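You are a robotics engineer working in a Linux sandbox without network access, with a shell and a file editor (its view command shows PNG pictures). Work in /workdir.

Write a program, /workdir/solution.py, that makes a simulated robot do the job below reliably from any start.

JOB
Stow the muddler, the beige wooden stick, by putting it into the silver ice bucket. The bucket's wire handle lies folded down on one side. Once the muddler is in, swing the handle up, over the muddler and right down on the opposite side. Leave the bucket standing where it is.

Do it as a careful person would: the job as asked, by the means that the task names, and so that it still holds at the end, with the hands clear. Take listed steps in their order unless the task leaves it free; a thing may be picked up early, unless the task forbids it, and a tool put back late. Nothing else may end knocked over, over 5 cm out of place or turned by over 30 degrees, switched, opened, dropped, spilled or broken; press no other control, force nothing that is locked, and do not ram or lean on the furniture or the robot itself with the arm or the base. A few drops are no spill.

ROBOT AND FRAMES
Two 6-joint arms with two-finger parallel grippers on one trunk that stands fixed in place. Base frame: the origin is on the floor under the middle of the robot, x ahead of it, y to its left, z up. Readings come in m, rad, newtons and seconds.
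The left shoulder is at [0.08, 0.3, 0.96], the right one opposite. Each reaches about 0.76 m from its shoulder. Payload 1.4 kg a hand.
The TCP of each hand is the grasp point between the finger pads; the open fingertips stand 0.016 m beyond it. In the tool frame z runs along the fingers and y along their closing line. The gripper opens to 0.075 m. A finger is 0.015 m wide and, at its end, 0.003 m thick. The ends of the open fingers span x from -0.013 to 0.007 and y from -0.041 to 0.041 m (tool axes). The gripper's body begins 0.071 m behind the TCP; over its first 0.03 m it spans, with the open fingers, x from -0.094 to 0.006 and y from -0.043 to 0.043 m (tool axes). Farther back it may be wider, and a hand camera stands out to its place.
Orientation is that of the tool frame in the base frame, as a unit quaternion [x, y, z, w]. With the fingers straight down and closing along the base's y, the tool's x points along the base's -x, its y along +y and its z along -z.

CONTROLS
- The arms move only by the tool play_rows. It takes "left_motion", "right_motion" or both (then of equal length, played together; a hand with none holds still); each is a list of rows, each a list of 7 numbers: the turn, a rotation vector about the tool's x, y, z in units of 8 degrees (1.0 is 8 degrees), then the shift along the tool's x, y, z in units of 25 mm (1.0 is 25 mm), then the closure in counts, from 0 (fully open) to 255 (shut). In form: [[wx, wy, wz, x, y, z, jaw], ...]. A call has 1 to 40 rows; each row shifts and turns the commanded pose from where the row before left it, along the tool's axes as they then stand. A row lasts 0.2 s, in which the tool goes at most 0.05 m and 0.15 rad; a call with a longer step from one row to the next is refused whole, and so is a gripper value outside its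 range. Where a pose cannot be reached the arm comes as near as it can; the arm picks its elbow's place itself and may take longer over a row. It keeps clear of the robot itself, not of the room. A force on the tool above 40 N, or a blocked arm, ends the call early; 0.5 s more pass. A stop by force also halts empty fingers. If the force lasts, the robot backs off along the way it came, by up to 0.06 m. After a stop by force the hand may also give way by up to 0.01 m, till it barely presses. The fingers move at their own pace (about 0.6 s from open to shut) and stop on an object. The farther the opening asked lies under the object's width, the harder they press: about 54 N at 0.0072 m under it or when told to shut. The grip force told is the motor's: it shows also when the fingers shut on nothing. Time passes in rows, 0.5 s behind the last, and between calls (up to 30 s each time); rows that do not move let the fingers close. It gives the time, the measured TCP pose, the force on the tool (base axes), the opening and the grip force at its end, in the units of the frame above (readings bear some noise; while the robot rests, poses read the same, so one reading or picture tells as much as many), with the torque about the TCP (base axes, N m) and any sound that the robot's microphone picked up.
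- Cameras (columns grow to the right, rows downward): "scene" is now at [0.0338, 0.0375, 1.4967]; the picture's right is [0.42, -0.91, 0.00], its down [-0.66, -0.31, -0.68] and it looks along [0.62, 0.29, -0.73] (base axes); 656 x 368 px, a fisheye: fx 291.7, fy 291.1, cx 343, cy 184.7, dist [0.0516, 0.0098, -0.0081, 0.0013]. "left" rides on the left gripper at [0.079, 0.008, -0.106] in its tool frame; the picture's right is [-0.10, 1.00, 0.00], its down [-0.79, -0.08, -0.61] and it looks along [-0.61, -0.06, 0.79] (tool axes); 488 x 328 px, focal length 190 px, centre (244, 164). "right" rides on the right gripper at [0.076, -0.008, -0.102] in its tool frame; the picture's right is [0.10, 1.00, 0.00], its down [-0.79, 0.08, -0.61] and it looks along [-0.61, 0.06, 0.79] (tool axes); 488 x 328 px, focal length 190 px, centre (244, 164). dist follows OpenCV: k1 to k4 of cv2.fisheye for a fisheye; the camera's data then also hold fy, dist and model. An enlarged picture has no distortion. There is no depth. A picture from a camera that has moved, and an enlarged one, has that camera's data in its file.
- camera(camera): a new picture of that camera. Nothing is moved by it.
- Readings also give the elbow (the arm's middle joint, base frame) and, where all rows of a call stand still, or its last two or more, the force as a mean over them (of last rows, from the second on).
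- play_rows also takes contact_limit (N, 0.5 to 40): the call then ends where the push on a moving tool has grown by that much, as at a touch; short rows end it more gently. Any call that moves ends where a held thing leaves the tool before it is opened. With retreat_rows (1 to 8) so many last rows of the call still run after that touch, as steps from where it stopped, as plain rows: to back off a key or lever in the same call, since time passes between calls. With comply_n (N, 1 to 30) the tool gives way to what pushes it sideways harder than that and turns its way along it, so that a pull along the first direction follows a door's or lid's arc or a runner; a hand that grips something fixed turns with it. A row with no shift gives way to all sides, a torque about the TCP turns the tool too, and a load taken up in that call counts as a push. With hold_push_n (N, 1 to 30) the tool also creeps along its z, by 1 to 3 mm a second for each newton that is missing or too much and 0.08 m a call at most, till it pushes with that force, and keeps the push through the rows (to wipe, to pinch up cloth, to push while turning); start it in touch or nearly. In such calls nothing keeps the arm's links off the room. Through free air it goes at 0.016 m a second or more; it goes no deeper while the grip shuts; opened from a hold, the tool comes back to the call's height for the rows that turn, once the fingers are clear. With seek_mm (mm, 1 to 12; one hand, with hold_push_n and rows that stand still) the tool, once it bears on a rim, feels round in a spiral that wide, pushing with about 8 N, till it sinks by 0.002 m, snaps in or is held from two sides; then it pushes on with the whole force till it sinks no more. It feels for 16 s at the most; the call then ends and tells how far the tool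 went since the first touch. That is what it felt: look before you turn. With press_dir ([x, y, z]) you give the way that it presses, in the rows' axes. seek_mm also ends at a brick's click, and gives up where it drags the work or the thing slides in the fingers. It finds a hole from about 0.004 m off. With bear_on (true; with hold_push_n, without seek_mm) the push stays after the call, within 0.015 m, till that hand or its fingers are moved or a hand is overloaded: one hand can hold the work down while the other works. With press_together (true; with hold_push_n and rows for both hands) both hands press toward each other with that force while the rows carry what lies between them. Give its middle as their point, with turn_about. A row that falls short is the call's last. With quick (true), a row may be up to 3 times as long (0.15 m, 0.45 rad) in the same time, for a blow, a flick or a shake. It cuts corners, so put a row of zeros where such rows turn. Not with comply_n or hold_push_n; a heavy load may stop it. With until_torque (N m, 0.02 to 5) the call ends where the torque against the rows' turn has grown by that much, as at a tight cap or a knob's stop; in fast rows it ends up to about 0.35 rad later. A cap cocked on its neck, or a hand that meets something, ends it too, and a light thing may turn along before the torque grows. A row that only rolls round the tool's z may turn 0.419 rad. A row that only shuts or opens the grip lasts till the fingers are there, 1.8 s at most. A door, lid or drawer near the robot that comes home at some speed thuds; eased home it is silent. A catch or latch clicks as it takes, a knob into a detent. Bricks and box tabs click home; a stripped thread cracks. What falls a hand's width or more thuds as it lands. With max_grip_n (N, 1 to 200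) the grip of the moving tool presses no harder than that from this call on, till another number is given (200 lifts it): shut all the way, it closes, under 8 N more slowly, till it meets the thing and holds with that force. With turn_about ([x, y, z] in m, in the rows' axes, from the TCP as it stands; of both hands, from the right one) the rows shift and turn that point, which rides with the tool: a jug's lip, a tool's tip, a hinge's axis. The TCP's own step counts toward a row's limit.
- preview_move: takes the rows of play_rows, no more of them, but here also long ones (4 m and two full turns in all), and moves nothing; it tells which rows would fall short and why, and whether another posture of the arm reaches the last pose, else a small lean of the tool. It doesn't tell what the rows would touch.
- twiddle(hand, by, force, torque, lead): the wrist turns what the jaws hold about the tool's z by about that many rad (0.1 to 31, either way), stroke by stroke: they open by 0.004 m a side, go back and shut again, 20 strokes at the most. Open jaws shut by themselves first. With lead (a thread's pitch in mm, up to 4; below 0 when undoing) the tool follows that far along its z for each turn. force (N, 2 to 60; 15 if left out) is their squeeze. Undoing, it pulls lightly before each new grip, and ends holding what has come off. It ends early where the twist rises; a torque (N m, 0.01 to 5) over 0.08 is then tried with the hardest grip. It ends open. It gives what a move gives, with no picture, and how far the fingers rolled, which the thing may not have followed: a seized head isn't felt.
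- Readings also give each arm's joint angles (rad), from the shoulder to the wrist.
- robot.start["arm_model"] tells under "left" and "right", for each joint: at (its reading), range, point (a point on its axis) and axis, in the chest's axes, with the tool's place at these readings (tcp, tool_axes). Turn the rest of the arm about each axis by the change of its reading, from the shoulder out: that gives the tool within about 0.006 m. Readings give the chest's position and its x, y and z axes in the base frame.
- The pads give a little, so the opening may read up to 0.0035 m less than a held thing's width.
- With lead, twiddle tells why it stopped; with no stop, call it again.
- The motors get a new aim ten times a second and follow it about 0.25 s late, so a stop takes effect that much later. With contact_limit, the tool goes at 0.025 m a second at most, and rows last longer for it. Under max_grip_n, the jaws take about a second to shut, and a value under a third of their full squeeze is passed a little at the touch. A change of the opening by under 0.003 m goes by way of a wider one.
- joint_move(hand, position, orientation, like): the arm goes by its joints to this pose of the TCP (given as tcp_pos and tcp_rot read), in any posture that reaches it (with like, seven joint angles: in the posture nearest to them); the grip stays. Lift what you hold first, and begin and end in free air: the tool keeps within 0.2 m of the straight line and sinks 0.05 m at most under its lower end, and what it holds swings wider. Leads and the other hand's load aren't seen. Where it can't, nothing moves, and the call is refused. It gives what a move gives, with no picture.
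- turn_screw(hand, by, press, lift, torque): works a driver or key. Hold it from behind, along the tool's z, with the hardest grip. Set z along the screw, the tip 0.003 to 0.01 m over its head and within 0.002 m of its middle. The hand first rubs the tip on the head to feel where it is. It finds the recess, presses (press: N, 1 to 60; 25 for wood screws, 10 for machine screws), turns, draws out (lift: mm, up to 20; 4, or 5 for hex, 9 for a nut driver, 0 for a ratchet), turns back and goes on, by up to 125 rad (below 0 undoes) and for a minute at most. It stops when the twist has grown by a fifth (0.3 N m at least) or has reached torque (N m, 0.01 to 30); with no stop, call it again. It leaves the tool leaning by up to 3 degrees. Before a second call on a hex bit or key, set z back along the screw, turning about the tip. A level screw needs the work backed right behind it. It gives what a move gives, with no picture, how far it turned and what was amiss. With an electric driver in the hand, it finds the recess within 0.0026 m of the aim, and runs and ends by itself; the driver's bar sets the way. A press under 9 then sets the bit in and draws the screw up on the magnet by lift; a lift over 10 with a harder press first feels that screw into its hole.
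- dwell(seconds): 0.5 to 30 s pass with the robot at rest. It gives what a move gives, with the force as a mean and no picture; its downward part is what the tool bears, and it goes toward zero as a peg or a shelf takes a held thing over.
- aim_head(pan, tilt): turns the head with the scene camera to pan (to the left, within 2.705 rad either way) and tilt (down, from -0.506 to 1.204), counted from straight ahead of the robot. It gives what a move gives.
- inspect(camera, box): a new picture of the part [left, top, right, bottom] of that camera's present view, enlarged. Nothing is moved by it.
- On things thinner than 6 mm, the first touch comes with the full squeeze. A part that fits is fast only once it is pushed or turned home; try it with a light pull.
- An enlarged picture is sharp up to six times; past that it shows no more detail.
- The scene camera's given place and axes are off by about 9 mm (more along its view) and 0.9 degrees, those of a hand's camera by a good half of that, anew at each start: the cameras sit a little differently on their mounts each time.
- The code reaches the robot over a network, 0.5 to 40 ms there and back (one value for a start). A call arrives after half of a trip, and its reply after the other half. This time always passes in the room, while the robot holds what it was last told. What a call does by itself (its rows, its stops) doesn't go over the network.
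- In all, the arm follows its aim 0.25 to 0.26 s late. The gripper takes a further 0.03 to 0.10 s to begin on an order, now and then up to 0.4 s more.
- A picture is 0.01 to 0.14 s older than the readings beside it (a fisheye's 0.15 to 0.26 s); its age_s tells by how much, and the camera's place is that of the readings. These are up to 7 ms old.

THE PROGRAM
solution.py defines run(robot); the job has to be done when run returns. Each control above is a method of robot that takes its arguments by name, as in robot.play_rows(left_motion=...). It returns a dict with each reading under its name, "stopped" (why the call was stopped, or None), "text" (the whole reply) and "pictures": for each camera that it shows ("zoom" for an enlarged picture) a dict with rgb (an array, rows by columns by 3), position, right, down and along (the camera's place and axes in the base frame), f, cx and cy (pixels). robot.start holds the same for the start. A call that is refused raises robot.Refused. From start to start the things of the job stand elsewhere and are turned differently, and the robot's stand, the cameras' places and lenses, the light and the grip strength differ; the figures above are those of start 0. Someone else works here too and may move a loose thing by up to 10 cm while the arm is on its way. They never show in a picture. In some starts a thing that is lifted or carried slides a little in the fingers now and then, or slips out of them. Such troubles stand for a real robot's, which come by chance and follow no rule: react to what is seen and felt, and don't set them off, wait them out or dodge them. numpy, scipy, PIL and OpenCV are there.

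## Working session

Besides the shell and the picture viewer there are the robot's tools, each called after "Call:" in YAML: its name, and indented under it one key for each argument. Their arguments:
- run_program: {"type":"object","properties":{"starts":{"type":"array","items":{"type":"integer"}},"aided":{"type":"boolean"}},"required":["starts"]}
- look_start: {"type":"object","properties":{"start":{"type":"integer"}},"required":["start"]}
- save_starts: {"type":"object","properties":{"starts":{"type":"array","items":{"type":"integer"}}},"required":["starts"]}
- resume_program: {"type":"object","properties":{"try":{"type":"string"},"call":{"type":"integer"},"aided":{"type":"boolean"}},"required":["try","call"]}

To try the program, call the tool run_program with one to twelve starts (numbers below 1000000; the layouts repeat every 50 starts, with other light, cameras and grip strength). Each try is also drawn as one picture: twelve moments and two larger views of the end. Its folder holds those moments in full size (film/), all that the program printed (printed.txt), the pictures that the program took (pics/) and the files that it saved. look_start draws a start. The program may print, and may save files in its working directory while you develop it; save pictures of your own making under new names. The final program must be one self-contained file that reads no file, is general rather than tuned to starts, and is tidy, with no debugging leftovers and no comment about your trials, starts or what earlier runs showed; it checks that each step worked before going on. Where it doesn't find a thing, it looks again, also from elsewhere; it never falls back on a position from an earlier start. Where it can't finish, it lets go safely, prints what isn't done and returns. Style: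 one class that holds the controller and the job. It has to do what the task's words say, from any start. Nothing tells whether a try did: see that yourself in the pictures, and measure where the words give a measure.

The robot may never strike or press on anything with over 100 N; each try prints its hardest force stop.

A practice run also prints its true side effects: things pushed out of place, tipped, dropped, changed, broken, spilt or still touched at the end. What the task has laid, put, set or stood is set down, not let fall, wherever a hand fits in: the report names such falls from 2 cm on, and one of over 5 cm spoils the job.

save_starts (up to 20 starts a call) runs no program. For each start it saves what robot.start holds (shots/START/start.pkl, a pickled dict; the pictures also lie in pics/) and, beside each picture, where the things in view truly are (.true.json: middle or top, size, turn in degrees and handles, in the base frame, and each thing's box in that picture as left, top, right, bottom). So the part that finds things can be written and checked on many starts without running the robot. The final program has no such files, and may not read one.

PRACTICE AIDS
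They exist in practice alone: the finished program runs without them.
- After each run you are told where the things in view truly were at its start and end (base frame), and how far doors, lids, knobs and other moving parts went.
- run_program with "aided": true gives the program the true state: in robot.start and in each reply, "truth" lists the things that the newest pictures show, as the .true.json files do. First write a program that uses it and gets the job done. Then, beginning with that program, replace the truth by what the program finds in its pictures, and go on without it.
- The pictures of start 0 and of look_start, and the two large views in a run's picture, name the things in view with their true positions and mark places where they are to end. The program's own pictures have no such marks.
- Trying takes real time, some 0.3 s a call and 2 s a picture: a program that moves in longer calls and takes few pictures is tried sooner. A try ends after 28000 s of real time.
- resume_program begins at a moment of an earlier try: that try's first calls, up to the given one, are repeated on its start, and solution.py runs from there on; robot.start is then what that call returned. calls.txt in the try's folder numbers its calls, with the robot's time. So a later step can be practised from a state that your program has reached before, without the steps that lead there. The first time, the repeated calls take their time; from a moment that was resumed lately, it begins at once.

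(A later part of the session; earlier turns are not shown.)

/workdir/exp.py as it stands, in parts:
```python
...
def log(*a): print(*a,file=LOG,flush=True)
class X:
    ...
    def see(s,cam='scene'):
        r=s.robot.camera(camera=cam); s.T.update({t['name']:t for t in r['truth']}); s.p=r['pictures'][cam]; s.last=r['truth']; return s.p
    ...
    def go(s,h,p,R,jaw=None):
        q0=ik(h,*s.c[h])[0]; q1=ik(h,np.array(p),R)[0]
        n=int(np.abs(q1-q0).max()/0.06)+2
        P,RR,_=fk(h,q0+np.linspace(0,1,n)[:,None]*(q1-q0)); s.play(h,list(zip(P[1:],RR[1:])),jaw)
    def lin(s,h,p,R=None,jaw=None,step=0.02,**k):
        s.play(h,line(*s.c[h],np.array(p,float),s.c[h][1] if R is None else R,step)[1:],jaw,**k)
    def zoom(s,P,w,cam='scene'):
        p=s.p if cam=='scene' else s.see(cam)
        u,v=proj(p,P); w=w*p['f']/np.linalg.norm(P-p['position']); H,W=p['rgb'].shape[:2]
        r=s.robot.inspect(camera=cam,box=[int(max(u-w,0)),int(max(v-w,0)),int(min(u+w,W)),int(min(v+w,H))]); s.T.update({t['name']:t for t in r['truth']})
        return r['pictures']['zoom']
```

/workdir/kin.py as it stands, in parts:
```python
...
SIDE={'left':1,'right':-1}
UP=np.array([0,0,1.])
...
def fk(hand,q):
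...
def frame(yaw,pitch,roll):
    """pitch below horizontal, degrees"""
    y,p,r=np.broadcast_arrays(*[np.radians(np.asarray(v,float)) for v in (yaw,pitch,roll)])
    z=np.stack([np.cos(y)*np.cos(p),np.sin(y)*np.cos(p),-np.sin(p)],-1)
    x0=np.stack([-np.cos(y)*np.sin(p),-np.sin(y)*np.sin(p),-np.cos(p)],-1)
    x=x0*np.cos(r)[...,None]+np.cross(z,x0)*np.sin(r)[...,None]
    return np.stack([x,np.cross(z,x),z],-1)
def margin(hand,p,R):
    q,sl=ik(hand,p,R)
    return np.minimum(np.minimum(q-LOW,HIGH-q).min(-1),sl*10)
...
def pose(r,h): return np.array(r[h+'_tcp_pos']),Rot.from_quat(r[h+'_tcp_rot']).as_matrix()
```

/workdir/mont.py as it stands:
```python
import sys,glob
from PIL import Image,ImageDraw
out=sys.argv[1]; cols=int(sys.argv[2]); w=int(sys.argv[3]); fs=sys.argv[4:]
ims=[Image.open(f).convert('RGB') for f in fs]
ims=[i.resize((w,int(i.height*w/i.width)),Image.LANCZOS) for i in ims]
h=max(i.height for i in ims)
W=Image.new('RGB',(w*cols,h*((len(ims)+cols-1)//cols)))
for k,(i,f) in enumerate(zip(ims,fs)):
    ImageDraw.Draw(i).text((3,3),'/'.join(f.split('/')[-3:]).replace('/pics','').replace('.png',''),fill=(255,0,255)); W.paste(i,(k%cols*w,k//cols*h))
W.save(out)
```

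View /workdir/pics/a.png

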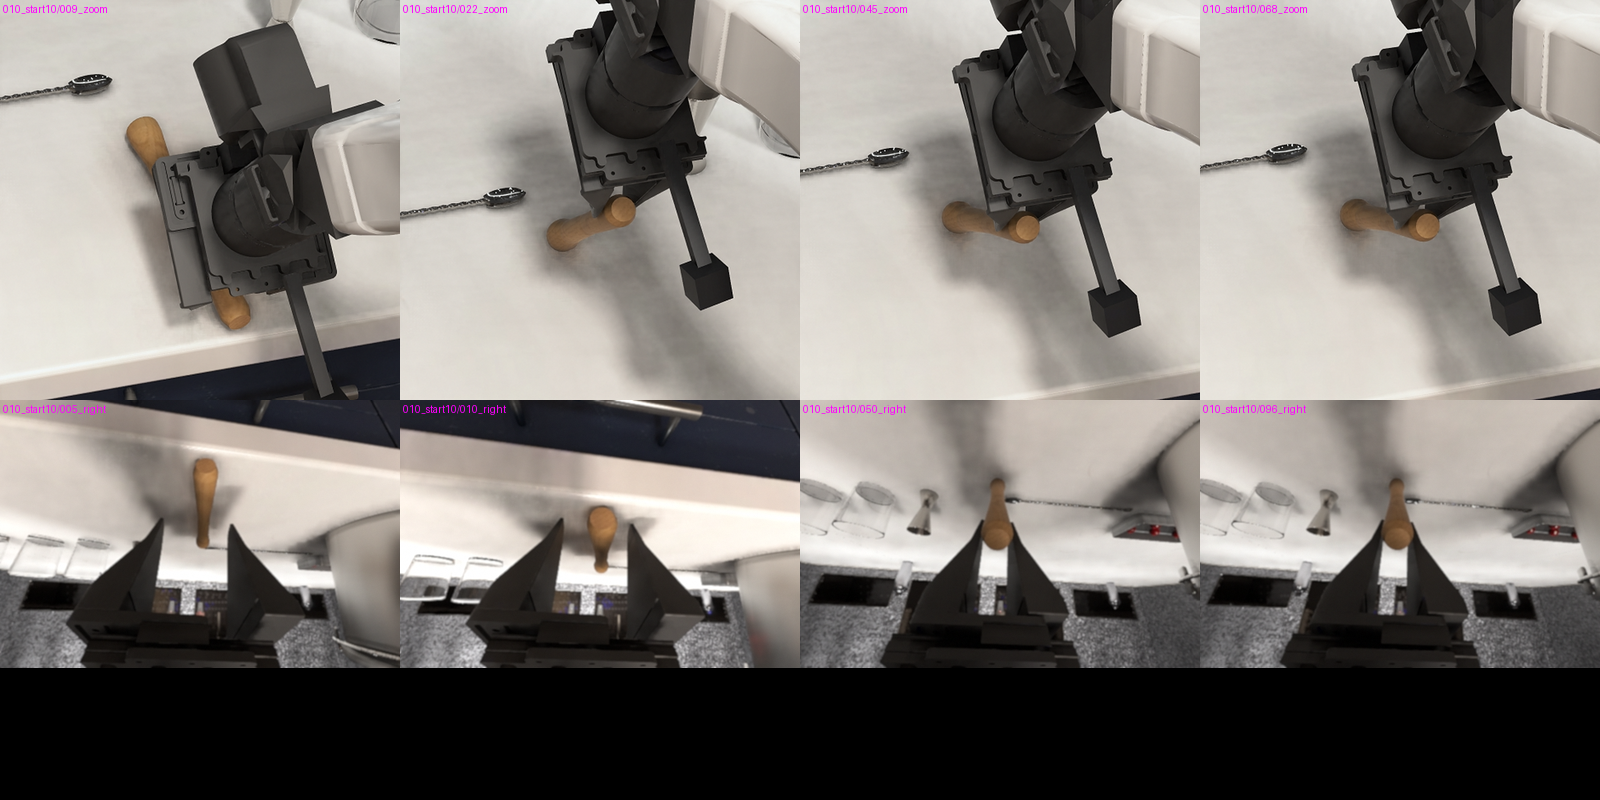

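```bash
cd /workdir; cat kin.py exp.py > solution.py; cat >> solution.py <<'E'
def run(robot):
    x=X(robot); robot.aim_head(pan=-0.0,tilt=0.85); sp=x.see(); h='right'
    m=x.T['muddler']; M=np.array(m['centre']); a=np.radians(m['yaw']); d=np.array([np.cos(a),np.sin(a),0]); d*=np.sign(d[0])
    B=np.array(x.T['ice bucket']['centre'])*[1,1,0]+[0,0,0.82]
    yaw=np.degrees(np.arctan2(d[1],d[0])); R=frame(yaw,55,0)
    G=M-d*0.092+UP*0.004; F=M+d*0.1025
    def st(tag,z=False):
        x.see(); m=x.T['muddler']
        if z: x.zoom(np.array(m['centre']),0.18)
        p=pose(x.r,h)[0]
        log(tag,m['centre'],m['yaw'],m['tilt'],m['foot_top_z'],'dist %.4f'%np.linalg.norm(p-m['centre']),p-x.c[h][0],x.r[h+'_force'],x.r[h+'_finger_gap'],x.r[h+'_gripper_force'],x.T['ice bucket']['centre'],'mg %.2f'%margin(h,*x.c[h]))
    x.go(h,[0.42,-0.28,0.93],frame(0,70,0)); x.go(h,G+UP*0.06,R,60); x.lin(h,G,step=0.01)
    x.lin(h,G,jaw=255,max_grip_n=200); st('shut')
    x.lin(h,G+UP*0.05,step=0.01); st('lift',1); robot.dwell(seconds=10); st('10s')
    for N in (40,30,22,16,10):
        x.lin(h,x.c[h][0],max_grip_n=N); robot.dwell(seconds=2); st(N)
    x.lin(h,G+UP*0.14,frame(yaw,35,0),step=0.01); st('pivot')
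    x.lin(h,G+UP*0.19,frame(yaw,35,0),step=0.01); st('pivot')
    x.lin(h,x.c[h][0],max_grip_n=200)
    yb=np.degrees(np.arctan2(B[1]+0.3,B[0]-0.06)); f=frame(yb,0,0)[:,2]
    x.lin(h,G+UP*0.36,frame(yaw,20,0)); st('up',1)
    x.lin(h,B-f*0.07+UP*0.36,frame(yb,20,0)); st('over',1)
    x.lin(h,B-f*0.06+UP*0.26,frame(yb,35,0),step=0.01); st('in',1)
    for z in (0.22,0.205,0.195):
        x.lin(h,B-f*0.065+UP*z,frame(yb,35,0),step=0.005); st(z)
    x.lin(h,x.c[h][0],max_grip_n=4); robot.dwell(seconds=1); st('loose',1)
    x.lin(h,x.c[h][0],jaw=120); robot.dwell(seconds=1); st('open')
    x.lin(h,x.c[h][0]+UP*0.06-f*0.06); st('away',1)
    x.go(h,B+UP*0.27-f*0.1,frame(yb,45,-100)); x.see(h)
    log([(t['centre'],t['yaw'],t['tilt']) for t in x.last if 'cube' in t['name']])
E
```

```text
(no output)
```

Call:
run_program:
  starts: [10]
  aided: true

```text
start 10: the program ran to its end; ended at 67 s after 59 calls; force stops 0; side effects: none; picture: runs/011_start10/film.png
truly, at the start (base frame, m): muddler middle [0.589, -0.2, 0.834], turned 7.0 degrees; ice bucket middle [0.581, 0.099, 0.915], turned -44.0 degrees; ice bucket handle middle [0.536, 0.054, 0.987], turned to 93.0 degrees (shut 93.0, open -93.0); jigger middle [0.78, -0.335, 0.864], turned -90.0 degrees; top tool unit drawer middle [0.73, -0.222, 0.692], slid to 0.0 (shut 0.0, open 0.475); garnish dish middle [0.795, 0.23, 0.835], turned -88.0 degrees; shot glass middle [0.785, 0.43, 0.85], turned -90.0 degrees; tumbler middle [0.795, -0.45, 0.866], turned -90.0 degrees; bar spoon middle [0.755, -0.033, 0.824], turned -88.0 degrees; shot glass middle [0.785, 0.51, 0.85], turned -90.0 degrees
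truly, at the end (base frame, m): muddler middle [0.611, -0.275, 0.834], turned 2.0 degrees; ice bucket middle [0.579, 0.096, 0.915], turned -41.0 degrees; ice bucket handle middle [0.536, 0.049, 0.987], turned to 93.0 degrees (shut 93.0, open -93.0); ice cube middle [0.547, 0.124, 0.836], turned 146.0 degrees; ice cube middle [0.587, 0.138, 0.836], turned 86.0 degrees; ice cube middle [0.579, 0.096, 0.836], turned -34.0 degrees; ice cube middle [0.62, 0.11, 0.836], turned 26.0 degrees; bar spoon middle [0.755, -0.033, 0.824], turned -88.0 degrees; garnish dish middle [0.795, 0.23, 0.835], turned -88.0 degrees; shot glass middle [0.785, 0.43, 0.85], turned -90.0 degrees; shot glass middle [0.785, 0.51, 0.85], turned -90.0 degrees
truly, parts that move: ice bucket handle turns from 93 (shut) to -93 (open) degrees: 93 at the start, 93 to 93 on the way, 93 at the end; top tool unit drawer slides from 0 (shut) to 475 (open) mm: 0 at the start, 0 to 0 on the way, 0 at the end; second tool unit drawer slides from 0 (shut) to 475 (open) mm: 0 at the start, 0 to 0 on the way, 0 at the end
```

```bash
cd /workdir; d=$(ls -d runs/* | tail -1); cat $d/log.txt; python3 mont.py pics/a.png 4 400 $(ls $d/pics/*zoom.png) $(ls $d/pics/*right.png | tail -1)
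```

```text
shut [0.611, -0.275, 0.834] 2.0 0 [0.82, 0.848] dist 0.1265 [ 0.0037 -0.0016  0.0065] [-1.8, -0.7, 3.4] 0.0001 36.5 [0.581, 0.099, 0.915] mg 1.11
lift [0.611, -0.275, 0.834] 2.0 0 [0.82, 0.848] dist 0.1377 [-0.0013 -0.0025 -0.0086] [0.0, -0.5, -2.8] 0.0001 36.7 [0.581, 0.099, 0.915] mg 1.20
10s [0.611, -0.275, 0.834] 2.0 0 [0.82, 0.848] dist 0.1377 [-0.0013 -0.0025 -0.0086] [0.0, -0.5, -2.8] 0.0001 36.7 [0.581, 0.099, 0.915] mg 1.20
40 [0.611, -0.275, 0.834] 2.0 0 [0.82, 0.848] dist 0.1377 [-0.0009 -0.0025 -0.0075] [0.2, -0.8, -2.6] 0.0001 36.7 [0.581, 0.099, 0.915] mg 1.20
30 [0.611, -0.275, 0.834] 2.0 0 [0.82, 0.848] dist 0.1377 [-0.0007 -0.0024 -0.0072] [1.7, -0.3, -2.0] 0.0001 36.6 [0.581, 0.099, 0.915] mg 1.20
22 [0.611, -0.275, 0.834] 2.0 0 [0.82, 0.848] dist 0.1379 [-0.0007 -0.0021 -0.0069] [0.0, -0.2, -2.0] 0.0001 37.0 [0.581, 0.099, 0.915] mg 1.20
16 [0.611, -0.275, 0.834] 2.0 0 [0.82, 0.848] dist 0.1379 [-0.0005 -0.002  -0.0066] [0.2, -0.5, -2.1] 0.0001 37.3 [0.581, 0.099, 0.915] mg 1.20
10 [0.611, -0.275, 0.834] 2.0 0 [0.82, 0.848] dist 0.1378 [-0.0004 -0.0021 -0.0064] [0.0, -0.2, -0.8] 0.0001 37.0 [0.581, 0.099, 0.915] mg 1.20
pivot [0.611, -0.275, 0.834] 2.0 0 [0.82, 0.848] dist 0.1913 [ 0.0003 -0.0004 -0.0033] [1.9, 0.2, -0.8] 0.0001 36.7 [0.581, 0.099, 0.915] mg 1.01
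pivot [0.611, -0.275, 0.834] 2.0 0 [0.82, 0.848] dist 0.2276 [ 0.0003 -0.0004 -0.0069] [-1.0, 0.3, -2.7] 0.0001 36.4 [0.581, 0.099, 0.915] mg 1.17
up [0.611, -0.275, 0.834] 2.0 0 [0.82, 0.848] dist 0.3855 [ 0.0013 -0.0006 -0.0006] [-3.8, -1.2, -4.4] 0.0001 37.2 [0.581, 0.099, 0.915] mg 0.95
over [0.611, -0.275, 0.834] 2.0 0 [0.82, 0.848] dist 0.4883 [ 0.0006 -0.0036  0.0058] [-8.7, -7.5, -7.8] 0.0001 36.9 [0.581, 0.099, 0.915] mg 0.22
in [0.611, -0.275, 0.834] 2.0 0 [0.82, 0.848] dist 0.4269 [ 0.0012 -0.0013  0.0057] [-9.4, -8.3, -6.3] 0.0001 37.0 [0.581, 0.099, 0.915] mg 0.16
0.22 [0.611, -0.275, 0.834] 2.0 0 [0.82, 0.848] dist 0.3963 [ 0.0021 -0.0004 -0.0083] [5.8, 4.1, 1.4] 0.0001 37.2 [0.581, 0.099, 0.915] mg 0.43
0.205 [0.611, -0.275, 0.834] 2.0 0 [0.82, 0.848] dist 0.3893 [ 0.0014 -0.0003 -0.0082] [5.6, 3.7, 2.0] 0.0001 36.7 [0.581, 0.099, 0.915] mg 0.51
0.195 [0.611, -0.275, 0.834] 2.0 0 [0.82, 0.848] dist 0.3897 [0.0032 0.0014 0.0003] [8.2, 5.7, 3.2] 0.0001 36.7 [0.581, 0.099, 0.915] mg 0.56
loose [0.611, -0.275, 0.834] 2.0 0 [0.82, 0.848] dist 0.3895 [0.0032 0.0014 0.    ] [4.9, 4.1, 2.1] 0.0001 36.3 [0.581, 0.099, 0.915] mg 0.56
open [0.611, -0.275, 0.834] 2.0 0 [0.82, 0.848] dist 0.3925 [0.0032 0.0037 0.0022] [4.8, 4.5, 2.3] 0.0398 0.1 [0.579, 0.096, 0.915] mg 0.56
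away [0.611, -0.275, 0.834] 2.0 0 [0.82, 0.848] dist 0.4045 [ 0.0027  0.004  -0.0035] [6.4, 4.6, 1.5] 0.0398 0.1 [0.579, 0.096, 0.915] mg 0.70
[([0.547, 0.124, 0.836], 146.0, 0), ([0.587, 0.138, 0.836], 86.0, 0), ([0.579, 0.096, 0.836], -34.0, 0), ([0.62, 0.11, 0.836], 26.0, 0)]
```

View /workdir/pics/a.png

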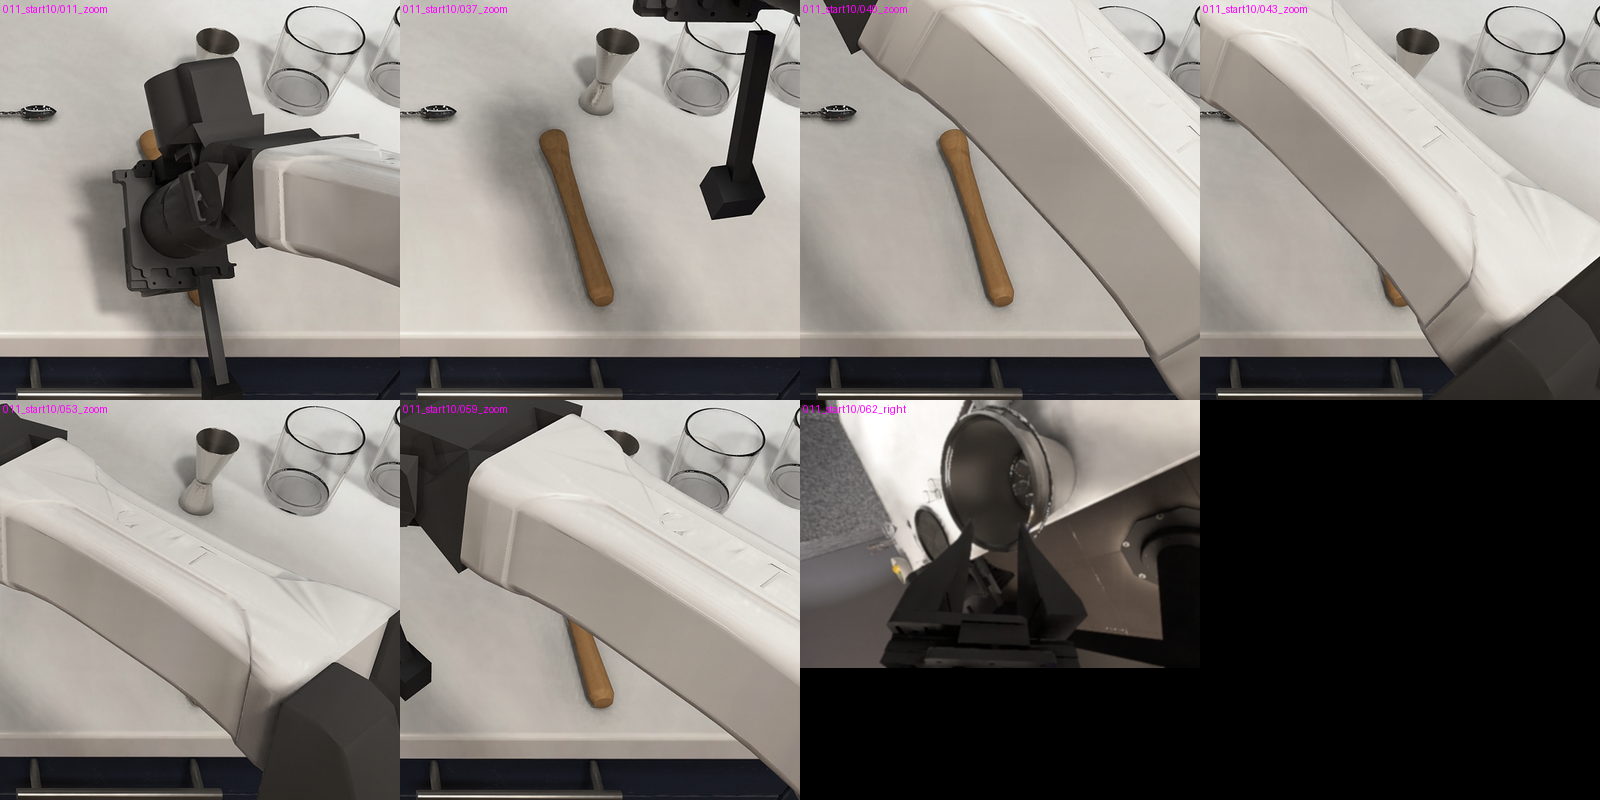

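```bash
cd /workdir; python3 - <<'E'
s=open('solution.py').read()
s=s.replace("x.go(h,G+UP*0.06,R,60); x.lin(h,G,step=0.01)","""x.go(h,G+UP*0.06,R,60)
    for k in range(3):
        x.see(h); m=x.T['muddler']; M=np.array(m['centre']); a=np.radians(m['yaw']); d=np.array([np.cos(a),np.sin(a),0]); d*=np.sign(d[0]); yaw=np.degrees(np.arctan2(d[1],d[0])); R=frame(yaw,55,0); G=M-d*0.092+UP*0.004
        x.lin(h,G+UP*0.03,R)
    x.lin(h,G,step=0.01)""")
s=s.replace("(0.22,0.205,0.195)","(0.23,0.215,0.208)")
open('solution.py','w').write(s)
E
```

```text
(no output)
```

Call:
run_program:
  starts: [10]
  aided: true

```text
start 10: the program ran to its end; ended at 72 s after 65 calls; force stops 0; side effects: ice tipped; muddler was dropped, not set down; muddler was let fall 9 cm into its place; picture: runs/012_start10/film.png
truly, at the start (base frame, m): muddler middle [0.589, -0.2, 0.834], turned 7.0 degrees; ice bucket middle [0.581, 0.099, 0.915], turned -44.0 degrees; ice bucket handle middle [0.536, 0.054, 0.987], turned to 93.0 degrees (shut 93.0, open -93.0); jigger middle [0.78, -0.335, 0.864], turned -90.0 degrees; top tool unit drawer middle [0.73, -0.222, 0.692], slid to 0.0 (shut 0.0, open 0.475); garnish dish middle [0.795, 0.23, 0.835], turned -88.0 degrees; shot glass middle [0.785, 0.43, 0.85], turned -90.0 degrees; tumbler middle [0.795, -0.45, 0.866], turned -90.0 degrees; bar spoon middle [0.755, -0.033, 0.824], turned -88.0 degrees; shot glass middle [0.785, 0.51, 0.85], turned -90.0 degrees
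truly, at the end (base frame, m): muddler middle [0.582, 0.098, 0.903], turned -13.0 degrees; ice bucket middle [0.58, 0.097, 0.915], turned -43.0 degrees; ice bucket handle middle [0.535, 0.051, 0.987], turned to 93.0 degrees (shut 93.0, open -93.0); ice cube middle [0.561, 0.151, 0.836], turned -166.0 degrees; ice cube middle [0.59, 0.139, 0.836], turned 84.0 degrees; ice cube middle [0.622, 0.113, 0.836], turned 25.0 degrees; bar spoon middle [0.755, -0.033, 0.824], turned -88.0 degrees; cocktail cherry middle [0.779, 0.266, 0.833], turned -40.0 degrees; garnish dish middle [0.795, 0.23, 0.835], turned -88.0 degrees; shot glass middle [0.785, 0.43, 0.85], turned -90.0 degrees; cocktail cherry middle [0.811, 0.3, 0.833], turned -90.0 degrees; shot glass middle [0.785, 0.51, 0.85], turned -90.0 degrees
truly, parts that move: ice bucket handle turns from 93 (shut) to -93 (open) degrees: 93 at the start, 93 to 93 on the way, 93 at the end; top tool unit drawer slides from 0 (shut) to 475 (open) mm: 0 at the start, 0 to 0 on the way, 0 at the end; second tool unit drawer slides from 0 (shut) to 475 (open) mm: 0 at the start, 0 to 0 on the way, 0 at the end
```

```bash
cd /workdir; d=$(ls -d runs/* | tail -1); cat $d/log.txt; python3 mont.py pics/a.png 4 400 $(ls $d/pics/*zoom.png) $(ls $d/pics/*right.png | tail -1)
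```

```text
shut [0.59, -0.286, 0.832] -6.0 125 [0.81, 0.853] dist 0.0911 [0.0021 0.0005 0.0077] [-3.0, -0.1, 2.8] 0.0214 52.9 [0.581, 0.099, 0.915] mg 1.08
lift [0.58, -0.286, 0.856] -6.0 125 [0.834, 0.879] dist 0.0913 [-0.007  -0.     -0.0117] [-3.5, 0.1, -3.6] 0.0214 52.9 [0.581, 0.099, 0.915] mg 1.17
10s [0.581, -0.287, 0.858] -7.0 125 [0.836, 0.88] dist 0.0920 [-0.007  -0.     -0.0117] [-3.5, 0.1, -3.6] 0.0214 52.9 [0.581, 0.099, 0.915] mg 1.17
40 [0.581, -0.287, 0.858] -7.0 125 [0.836, 0.88] dist 0.0914 [-0.0062 -0.0003 -0.0104] [0.1, 0.0, -2.4] 0.0213 53.0 [0.581, 0.099, 0.915] mg 1.17
30 [0.581, -0.287, 0.858] -7.0 125 [0.836, 0.88] dist 0.0911 [-0.0057 -0.     -0.0098] [2.9, 1.2, -2.1] 0.0217 32.6 [0.581, 0.099, 0.915] mg 1.17
22 [0.58, -0.288, 0.858] -7.0 125 [0.835, 0.88] dist 0.0916 [-0.0071 -0.     -0.0101] [0.9, 0.4, -1.9] 0.0218 22.2 [0.581, 0.099, 0.915] mg 1.17
16 [0.58, -0.288, 0.858] -8.0 125 [0.835, 0.881] dist 0.0915 [-0.0069  0.0004 -0.0098] [0.6, 0.1, -1.9] 0.0219 16.4 [0.581, 0.099, 0.915] mg 1.17
10 [0.58, -0.288, 0.858] -8.0 125 [0.835, 0.881] dist 0.0913 [-0.0067  0.0004 -0.0096] [0.7, 0.4, -1.6] 0.022 11.2 [0.581, 0.099, 0.915] mg 1.17
pivot [0.586, -0.29, 0.975] -8.0 124 [0.926, 1.025] dist 0.0910 [-0.0017 -0.0001 -0.0086] [5.8, -0.2, 0.6] 0.022 11.1 [0.581, 0.099, 0.915] mg 0.98
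pivot [0.584, -0.29, 1.021] -8.0 124 [0.972, 1.07] dist 0.0912 [-0.0039 -0.0004 -0.0125] [-1.5, -1.7, -4.2] 0.022 11.1 [0.581, 0.099, 0.915] mg 1.14
up [0.583, -0.289, 1.213] -8.0 120 [1.141, 1.285] dist 0.0896 [ 0.0006 -0.0013 -0.011 ] [0.0, -0.4, -3.5] 0.021 50.3 [0.581, 0.099, 0.915] mg 0.99
over [0.6, 0.091, 1.204] 33.0 121 [1.132, 1.276] dist 0.0885 [-0.0006 -0.0042 -0.0019] [-8.4, -6.0, -8.6] 0.021 50.1 [0.581, 0.099, 0.915] mg 0.22
in [0.611, 0.102, 1.084] 34.0 125 [1.034, 1.134] dist 0.0900 [-0.0019 -0.0023 -0.0016] [-10.2, -8.2, -7.8] 0.021 49.8 [0.581, 0.099, 0.915] mg 0.16
0.23 [0.609, 0.101, 1.037] 34.0 125 [0.99, 1.084] dist 0.0905 [ 0.     -0.0016 -0.0145] [10.4, 8.5, 3.5] 0.021 50.2 [0.581, 0.099, 0.915] mg 0.37
0.215 [0.608, 0.1, 1.023] 34.0 125 [0.975, 1.07] dist 0.0901 [-0.0008 -0.002  -0.0146] [6.3, 5.1, 2.5] 0.021 50.6 [0.581, 0.099, 0.915] mg 0.46
0.208 [0.61, 0.101, 1.022] 34.0 125 [0.973, 1.071] dist 0.0899 [ 0.0007  0.0005 -0.0094] [6.2, 5.9, 4.4] 0.021 50.1 [0.581, 0.099, 0.915] mg 0.49
loose [0.613, 0.103, 1.01] 34.0 127 [0.974, 1.046] dist 0.0934 [ 0.0011  0.0006 -0.0093] [6.1, 3.2, 1.4] 0.0221 5.6 [0.581, 0.099, 0.915] mg 0.49
open [0.582, 0.098, 0.903] -13.0 71 [0.817, 0.988] dist 0.1331 [ 0.0009  0.0017 -0.008 ] [3.0, 2.3, 0.9] 0.0399 0.1 [0.58, 0.097, 0.915] mg 0.49
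away [0.582, 0.098, 0.903] -13.0 71 [0.817, 0.988] dist 0.2182 [ 0.0031  0.0043 -0.0028] [8.2, 4.7, 3.7] 0.0399 0.0 [0.58, 0.097, 0.915] mg 0.62
[([0.561, 0.151, 0.836], -166.0, 0), ([0.59, 0.139, 0.836], 84.0, 0), ([0.622, 0.113, 0.836], 25.0, 0)]
```

View /workdir/pics/a.png

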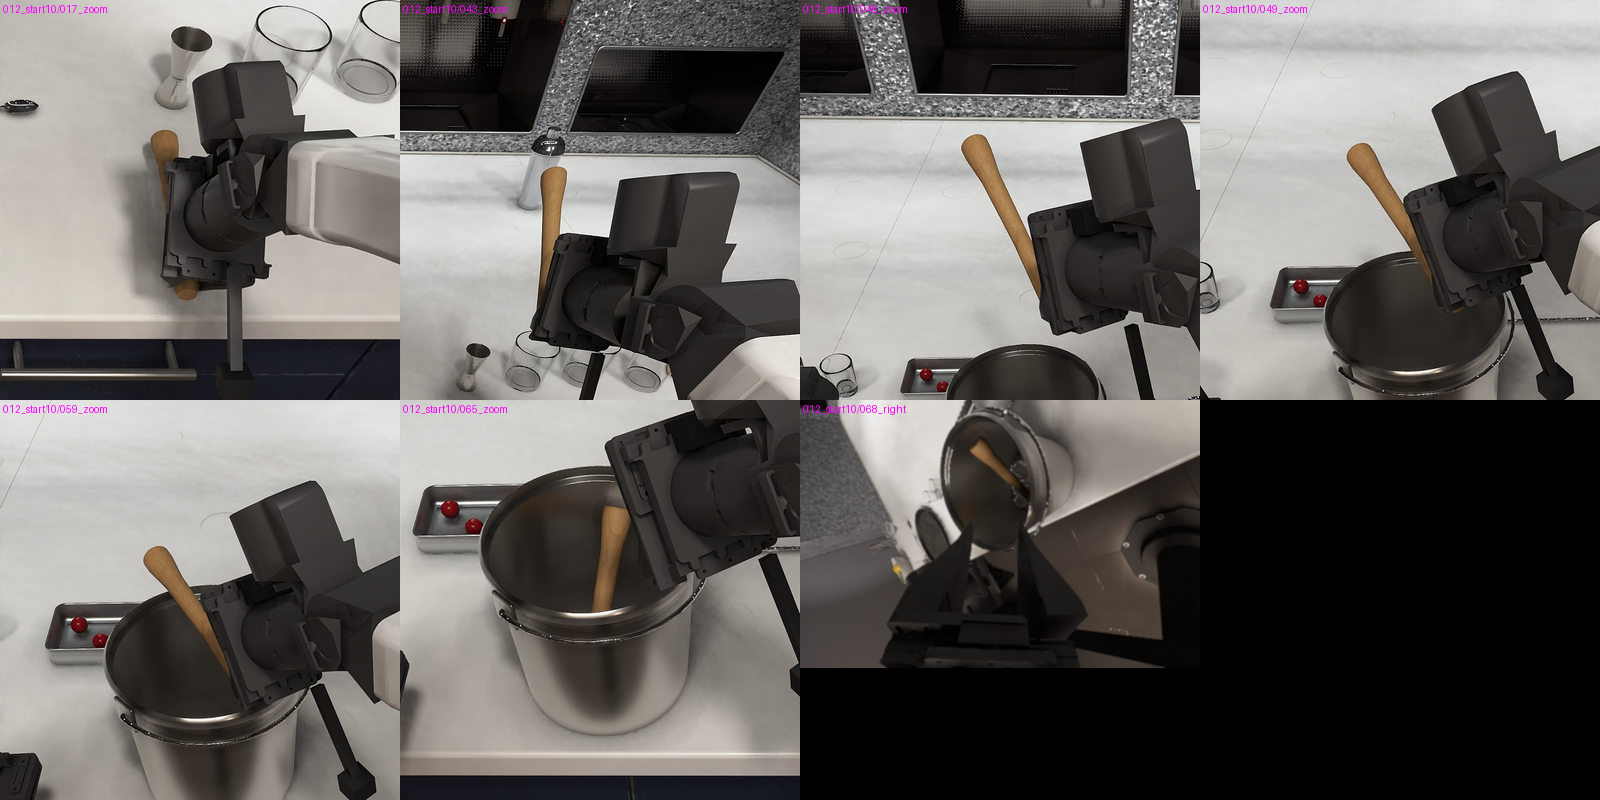

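```bash
cd /workdir; cat kin.py exp.py > solution.py; cat >> solution.py <<'E'
def run(robot):
    x=X(robot); robot.aim_head(pan=0.0,tilt=0.85); sp=x.see()
    B=np.array(x.T['ice bucket']['centre']); top=B+[0,0,0.095]; data=[]
    rng=np.random.default_rng(int(B[0]*1e3+B[1]*1e6)%10000)
    x.go('left',[0.30,0.36,1.0],frame(0,55,0)); x.go('right',[0.28,-0.42,1.0],frame(-20,55,0)); x.go('left',[0.34,0.46,1.1],frame(20,30,0))
    sp=x.see(); T0=dict(x.T)
    data.append(dict(kind='scene',pic=sp)); data.append(dict(kind='bucket',pic=x.zoom(B+[0,0,0.03],0.165))); data.append(dict(kind='muddler',pic=x.zoom(np.array(x.T['muddler']['centre']),0.14)))
    for h,n in (('left',9),('right',3)):
        x.go(h,[0.42,0.3*SIDE[h],1.2],frame(0,10,0))
        N=200000
        q=rng.uniform([-1.0,-0.8,0.5,-1.3,-1.2,-1.95],[1.0,1.3,2.5,1.4,1.2,1.95],(N,6))
        P,R,J=fk(h,q); C=P+R@np.array([0.079,0.008*SIDE[h],-0.106])
        v=np.einsum('nji,nj->ni',R,top-C); al=v@[-0.61,0,0.79]; u=v@[0,1,0]/al; w=v@[-0.79,0,-0.61]/al
        dist=np.linalg.norm(v,axis=1)
        ok=(al>0.1)&(P[:,2]>1.08)&(C[:,2]>1.09)&(J[:,3,2]>1.12)&(np.abs(u)<0.75)&(w>-0.6)&(w<-0.15)&(dist>0.2)&(dist<0.34)&(P[:,1]*SIDE[h]>-0.12)&(R[:,2,2]<0.05)&(R[:,0,2]>0.2)
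        idx=rng.choice(np.flatnonzero(ok),n); idx=idx[np.argsort(q[idx,5])]
        for k,i in enumerate(idx):
            hi=P[i]+UP*0.04
            x.go(h,P[i],R[i],[0,100,255][k%3]) 
            p=x.see(h)
            data.append(dict(kind=h,pic=p,r={k:v for k,v in x.r.items() if k not in('pictures','truth','text')},cmd=q[i],T=dict(x.T)))
        x.go(h,[0.40,0.4*SIDE[h],1.2],frame(0,10,0))
    pickle.dump(dict(T=T0,data=data),open('data.pkl','wb'))
E
```

```text
(no output)
```

Call:
run_program:
  starts: [1,3,7,15,25,31]
  aided: true

```text
start 1: the program ran to its end; ended at 80 s after 36 calls; force stops 0; side effects: none; picture: runs/013_start1/film.png
truly, at the start (base frame, m): muddler middle [0.594, -0.121, 0.834], turned -5.0 degrees; ice bucket middle [0.605, 0.106, 0.915], turned -87.0 degrees; ice bucket handle middle [0.541, 0.104, 0.987], turned to 93.0 degrees (shut 93.0, open -93.0); cocktail cherry middle [0.779, 0.316, 0.833], turned -40.0 degrees; jigger middle [0.78, -0.285, 0.864], turned -90.0 degrees; garnish dish middle [0.795, 0.28, 0.835], turned -88.0 degrees; top tool unit drawer middle [0.73, -0.172, 0.692], slid to 0.0 (shut 0.0, open 0.475); tumbler middle [0.795, -0.4, 0.866], turned -90.0 degrees; bar spoon middle [0.755, -0.072, 0.824], turned -88.0 degrees; cocktail cherry middle [0.811, 0.35, 0.833], turned -90.0 degrees; shot glass middle [0.785, 0.48, 0.85], turned -90.0 degrees
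truly, at the end (base frame, m): muddler middle [0.594, -0.121, 0.834], turned -5.0 degrees; ice bucket middle [0.605, 0.106, 0.915], turned -87.0 degrees; ice bucket handle middle [0.541, 0.104, 0.987], turned to 93.0 degrees (shut 93.0, open -93.0)
truly, parts that move: ice bucket handle turns from 93 (shut) to -93 (open) degrees: 93 at the start, 93 to 93 on the way, 93 at the end; top tool unit drawer slides from 0 (shut) to 475 (open) mm: 0 at the start, 0 to 0 on the way, 0 at the end

start 3: the program ran to its end; ended at 94 s after 37 calls; force stops 0; side effects: none; picture: runs/013_start3/film.png
truly, at the start (base frame, m): muddler middle [0.612, -0.294, 0.834], turned 143.0 degrees; ice bucket middle [0.585, 0.082, 0.915], turned -31.0 degrees; ice bucket handle middle [0.551, 0.028, 0.987], turned to 93.0 degrees (shut 93.0, open -93.0); jigger middle [0.78, -0.285, 0.864], turned -90.0 degrees; garnish dish middle [0.795, 0.28, 0.835], turned -88.0 degrees; top tool unit drawer middle [0.73, -0.172, 0.692], slid to 0.0 (shut 0.0, open 0.475); bar spoon middle [0.755, -0.086, 0.824], turned -88.0 degrees; tumbler middle [0.795, -0.4, 0.866], turned -90.0 degrees; cocktail cherry middle [0.811, 0.35, 0.833], turned -90.0 degrees; shot glass middle [0.785, 0.48, 0.85], turned -90.0 degrees
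truly, at the end (base frame, m): muddler middle [0.612, -0.294, 0.834], turned 143.0 degrees; ice bucket middle [0.585, 0.082, 0.915], turned -31.0 degrees; ice bucket handle middle [0.551, 0.028, 0.987], turned to 93.0 degrees (shut 93.0, open -93.0)
truly, parts that move: ice bucket handle turns from 93 (shut) to -93 (open) degrees: 93 at the start, 93 to 93 on the way, 93 at the end; top tool unit drawer slides from 0 (shut) to 475 (open) mm: 0 at the start, 0 to 0 on the way, 0 at the end

start 7: the program ran to its end; ended at 88 s after 37 calls; force stops 0; side effects: none; picture: runs/013_start7/film.png
truly, at the start (base frame, m): muddler middle [0.634, -0.367, 0.834], turned -145.0 degrees; ice bucket middle [0.579, -0.057, 0.915], turned -156.0 degrees; ice bucket handle middle [0.554, 0.002, 0.987], turned to 93.0 degrees (shut 93.0, open -93.0); jigger middle [0.78, -0.335, 0.864], turned -90.0 degrees; bar spoon middle [0.755, -0.142, 0.824], turned -88.0 degrees; top tool unit drawer middle [0.73, -0.222, 0.692], slid to 0.0 (shut 0.0, open 0.475); garnish dish middle [0.795, 0.23, 0.835], turned -88.0 degrees; shot glass middle [0.785, 0.43, 0.85], turned -90.0 degrees; tumbler middle [0.795, -0.45, 0.866], turned -90.0 degrees; shot glass middle [0.785, 0.51, 0.85], turned -90.0 degrees
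truly, at the end (base frame, m): muddler middle [0.634, -0.367, 0.834], turned -145.0 degrees; ice bucket middle [0.579, -0.057, 0.915], turned -156.0 degrees; ice bucket handle middle [0.554, 0.002, 0.987], turned to 93.0 degrees (shut 93.0, open -93.0)
truly, parts that move: ice bucket handle turns from 93 (shut) to -93 (open) degrees: 93 at the start, 93 to 93 on the way, 93 at the end; top tool unit drawer slides from 0 (shut) to 475 (open) mm: 0 at the start, 0 to 0 on the way, 0 at the end

start 15: the program ran to its end; ended at 82 s after 36 calls; force stops 0; side effects: none; picture: runs/013_start15/film.png
truly, at the start (base frame, m): muddler middle [0.668, -0.171, 0.834], turned -125.0 degrees; ice bucket middle [0.607, 0.146, 0.915], turned 175.0 degrees; ice bucket handle middle [0.614, 0.209, 0.987], turned to 93.0 degrees (shut 93.0, open -93.0); jigger middle [0.83, -0.235, 0.864], turned -90.0 degrees
truly, at the end (base frame, m): muddler middle [0.668, -0.171, 0.834], turned -125.0 degrees; ice bucket middle [0.607, 0.146, 0.915], turned 175.0 degrees; ice bucket handle middle [0.614, 0.209, 0.987], turned to 93.0 degrees (shut 93.0, open -93.0)
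truly, parts that move: ice bucket handle turns from 93 (shut) to -93 (open) degrees: 93 at the start, 93 to 93 on the way, 93 at the end

start 25: the program ran to its end; ended at 82 s after 36 calls; force stops 0; side effects: none; picture: runs/013_start25/film.png
truly, at the start (base frame, m): muddler middle [0.669, -0.195, 0.834], turned 91.0 degrees; ice bucket middle [0.639, 0.148, 0.915], turned -14.0 degrees; ice bucket handle middle [0.623, 0.086, 0.987], turned to 93.0 degrees (shut 93.0, open -93.0); jigger middle [0.83, -0.285, 0.864], turned -90.0 degrees; top tool unit drawer middle [0.78, -0.172, 0.692], slid to 0.0 (shut 0.0, open 0.475)
truly, at the end (base frame, m): muddler middle [0.669, -0.195, 0.834], turned 91.0 degrees; ice bucket middle [0.639, 0.148, 0.915], turned -14.0 degrees; ice bucket handle middle [0.623, 0.086, 0.987], turned to 93.0 degrees (shut 93.0, open -93.0)
truly, parts that move: ice bucket handle turns from 93 (shut) to -93 (open) degrees: 93 at the start, 93 to 93 on the way, 93 at the end; top tool unit drawer slides from 0 (shut) to 475 (open) mm: 0 at the start, 0 to 0 on the way, 0 at the end

start 31: the program ran to its end; ended at 77 s after 36 calls; force stops 0; side effects: none; picture: runs/013_start31/film.png
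truly, at the start (base frame, m): muddler middle [0.732, -0.173, 0.834], turned -108.0 degrees; ice bucket middle [0.652, 0.087, 0.915], turned 62.0 degrees; top tool unit drawer middle [0.78, -0.222, 0.692], slid to 0.0 (shut 0.0, open 0.475); jigger middle [0.83, -0.335, 0.864], turned -90.0 degrees
truly, at the end (base frame, m): muddler middle [0.732, -0.173, 0.834], turned -108.0 degrees; ice bucket middle [0.652, 0.087, 0.915], turned 62.0 degrees
truly, parts that move: top tool unit drawer slides from 0 (shut) to 475 (open) mm: 0 at the start, 0 to 0 on the way, 0 at the end; ice bucket handle turns from 93 (shut) to -93 (open) degrees: 93 at the start, 93 to 93 on the way, 93 at the end
```

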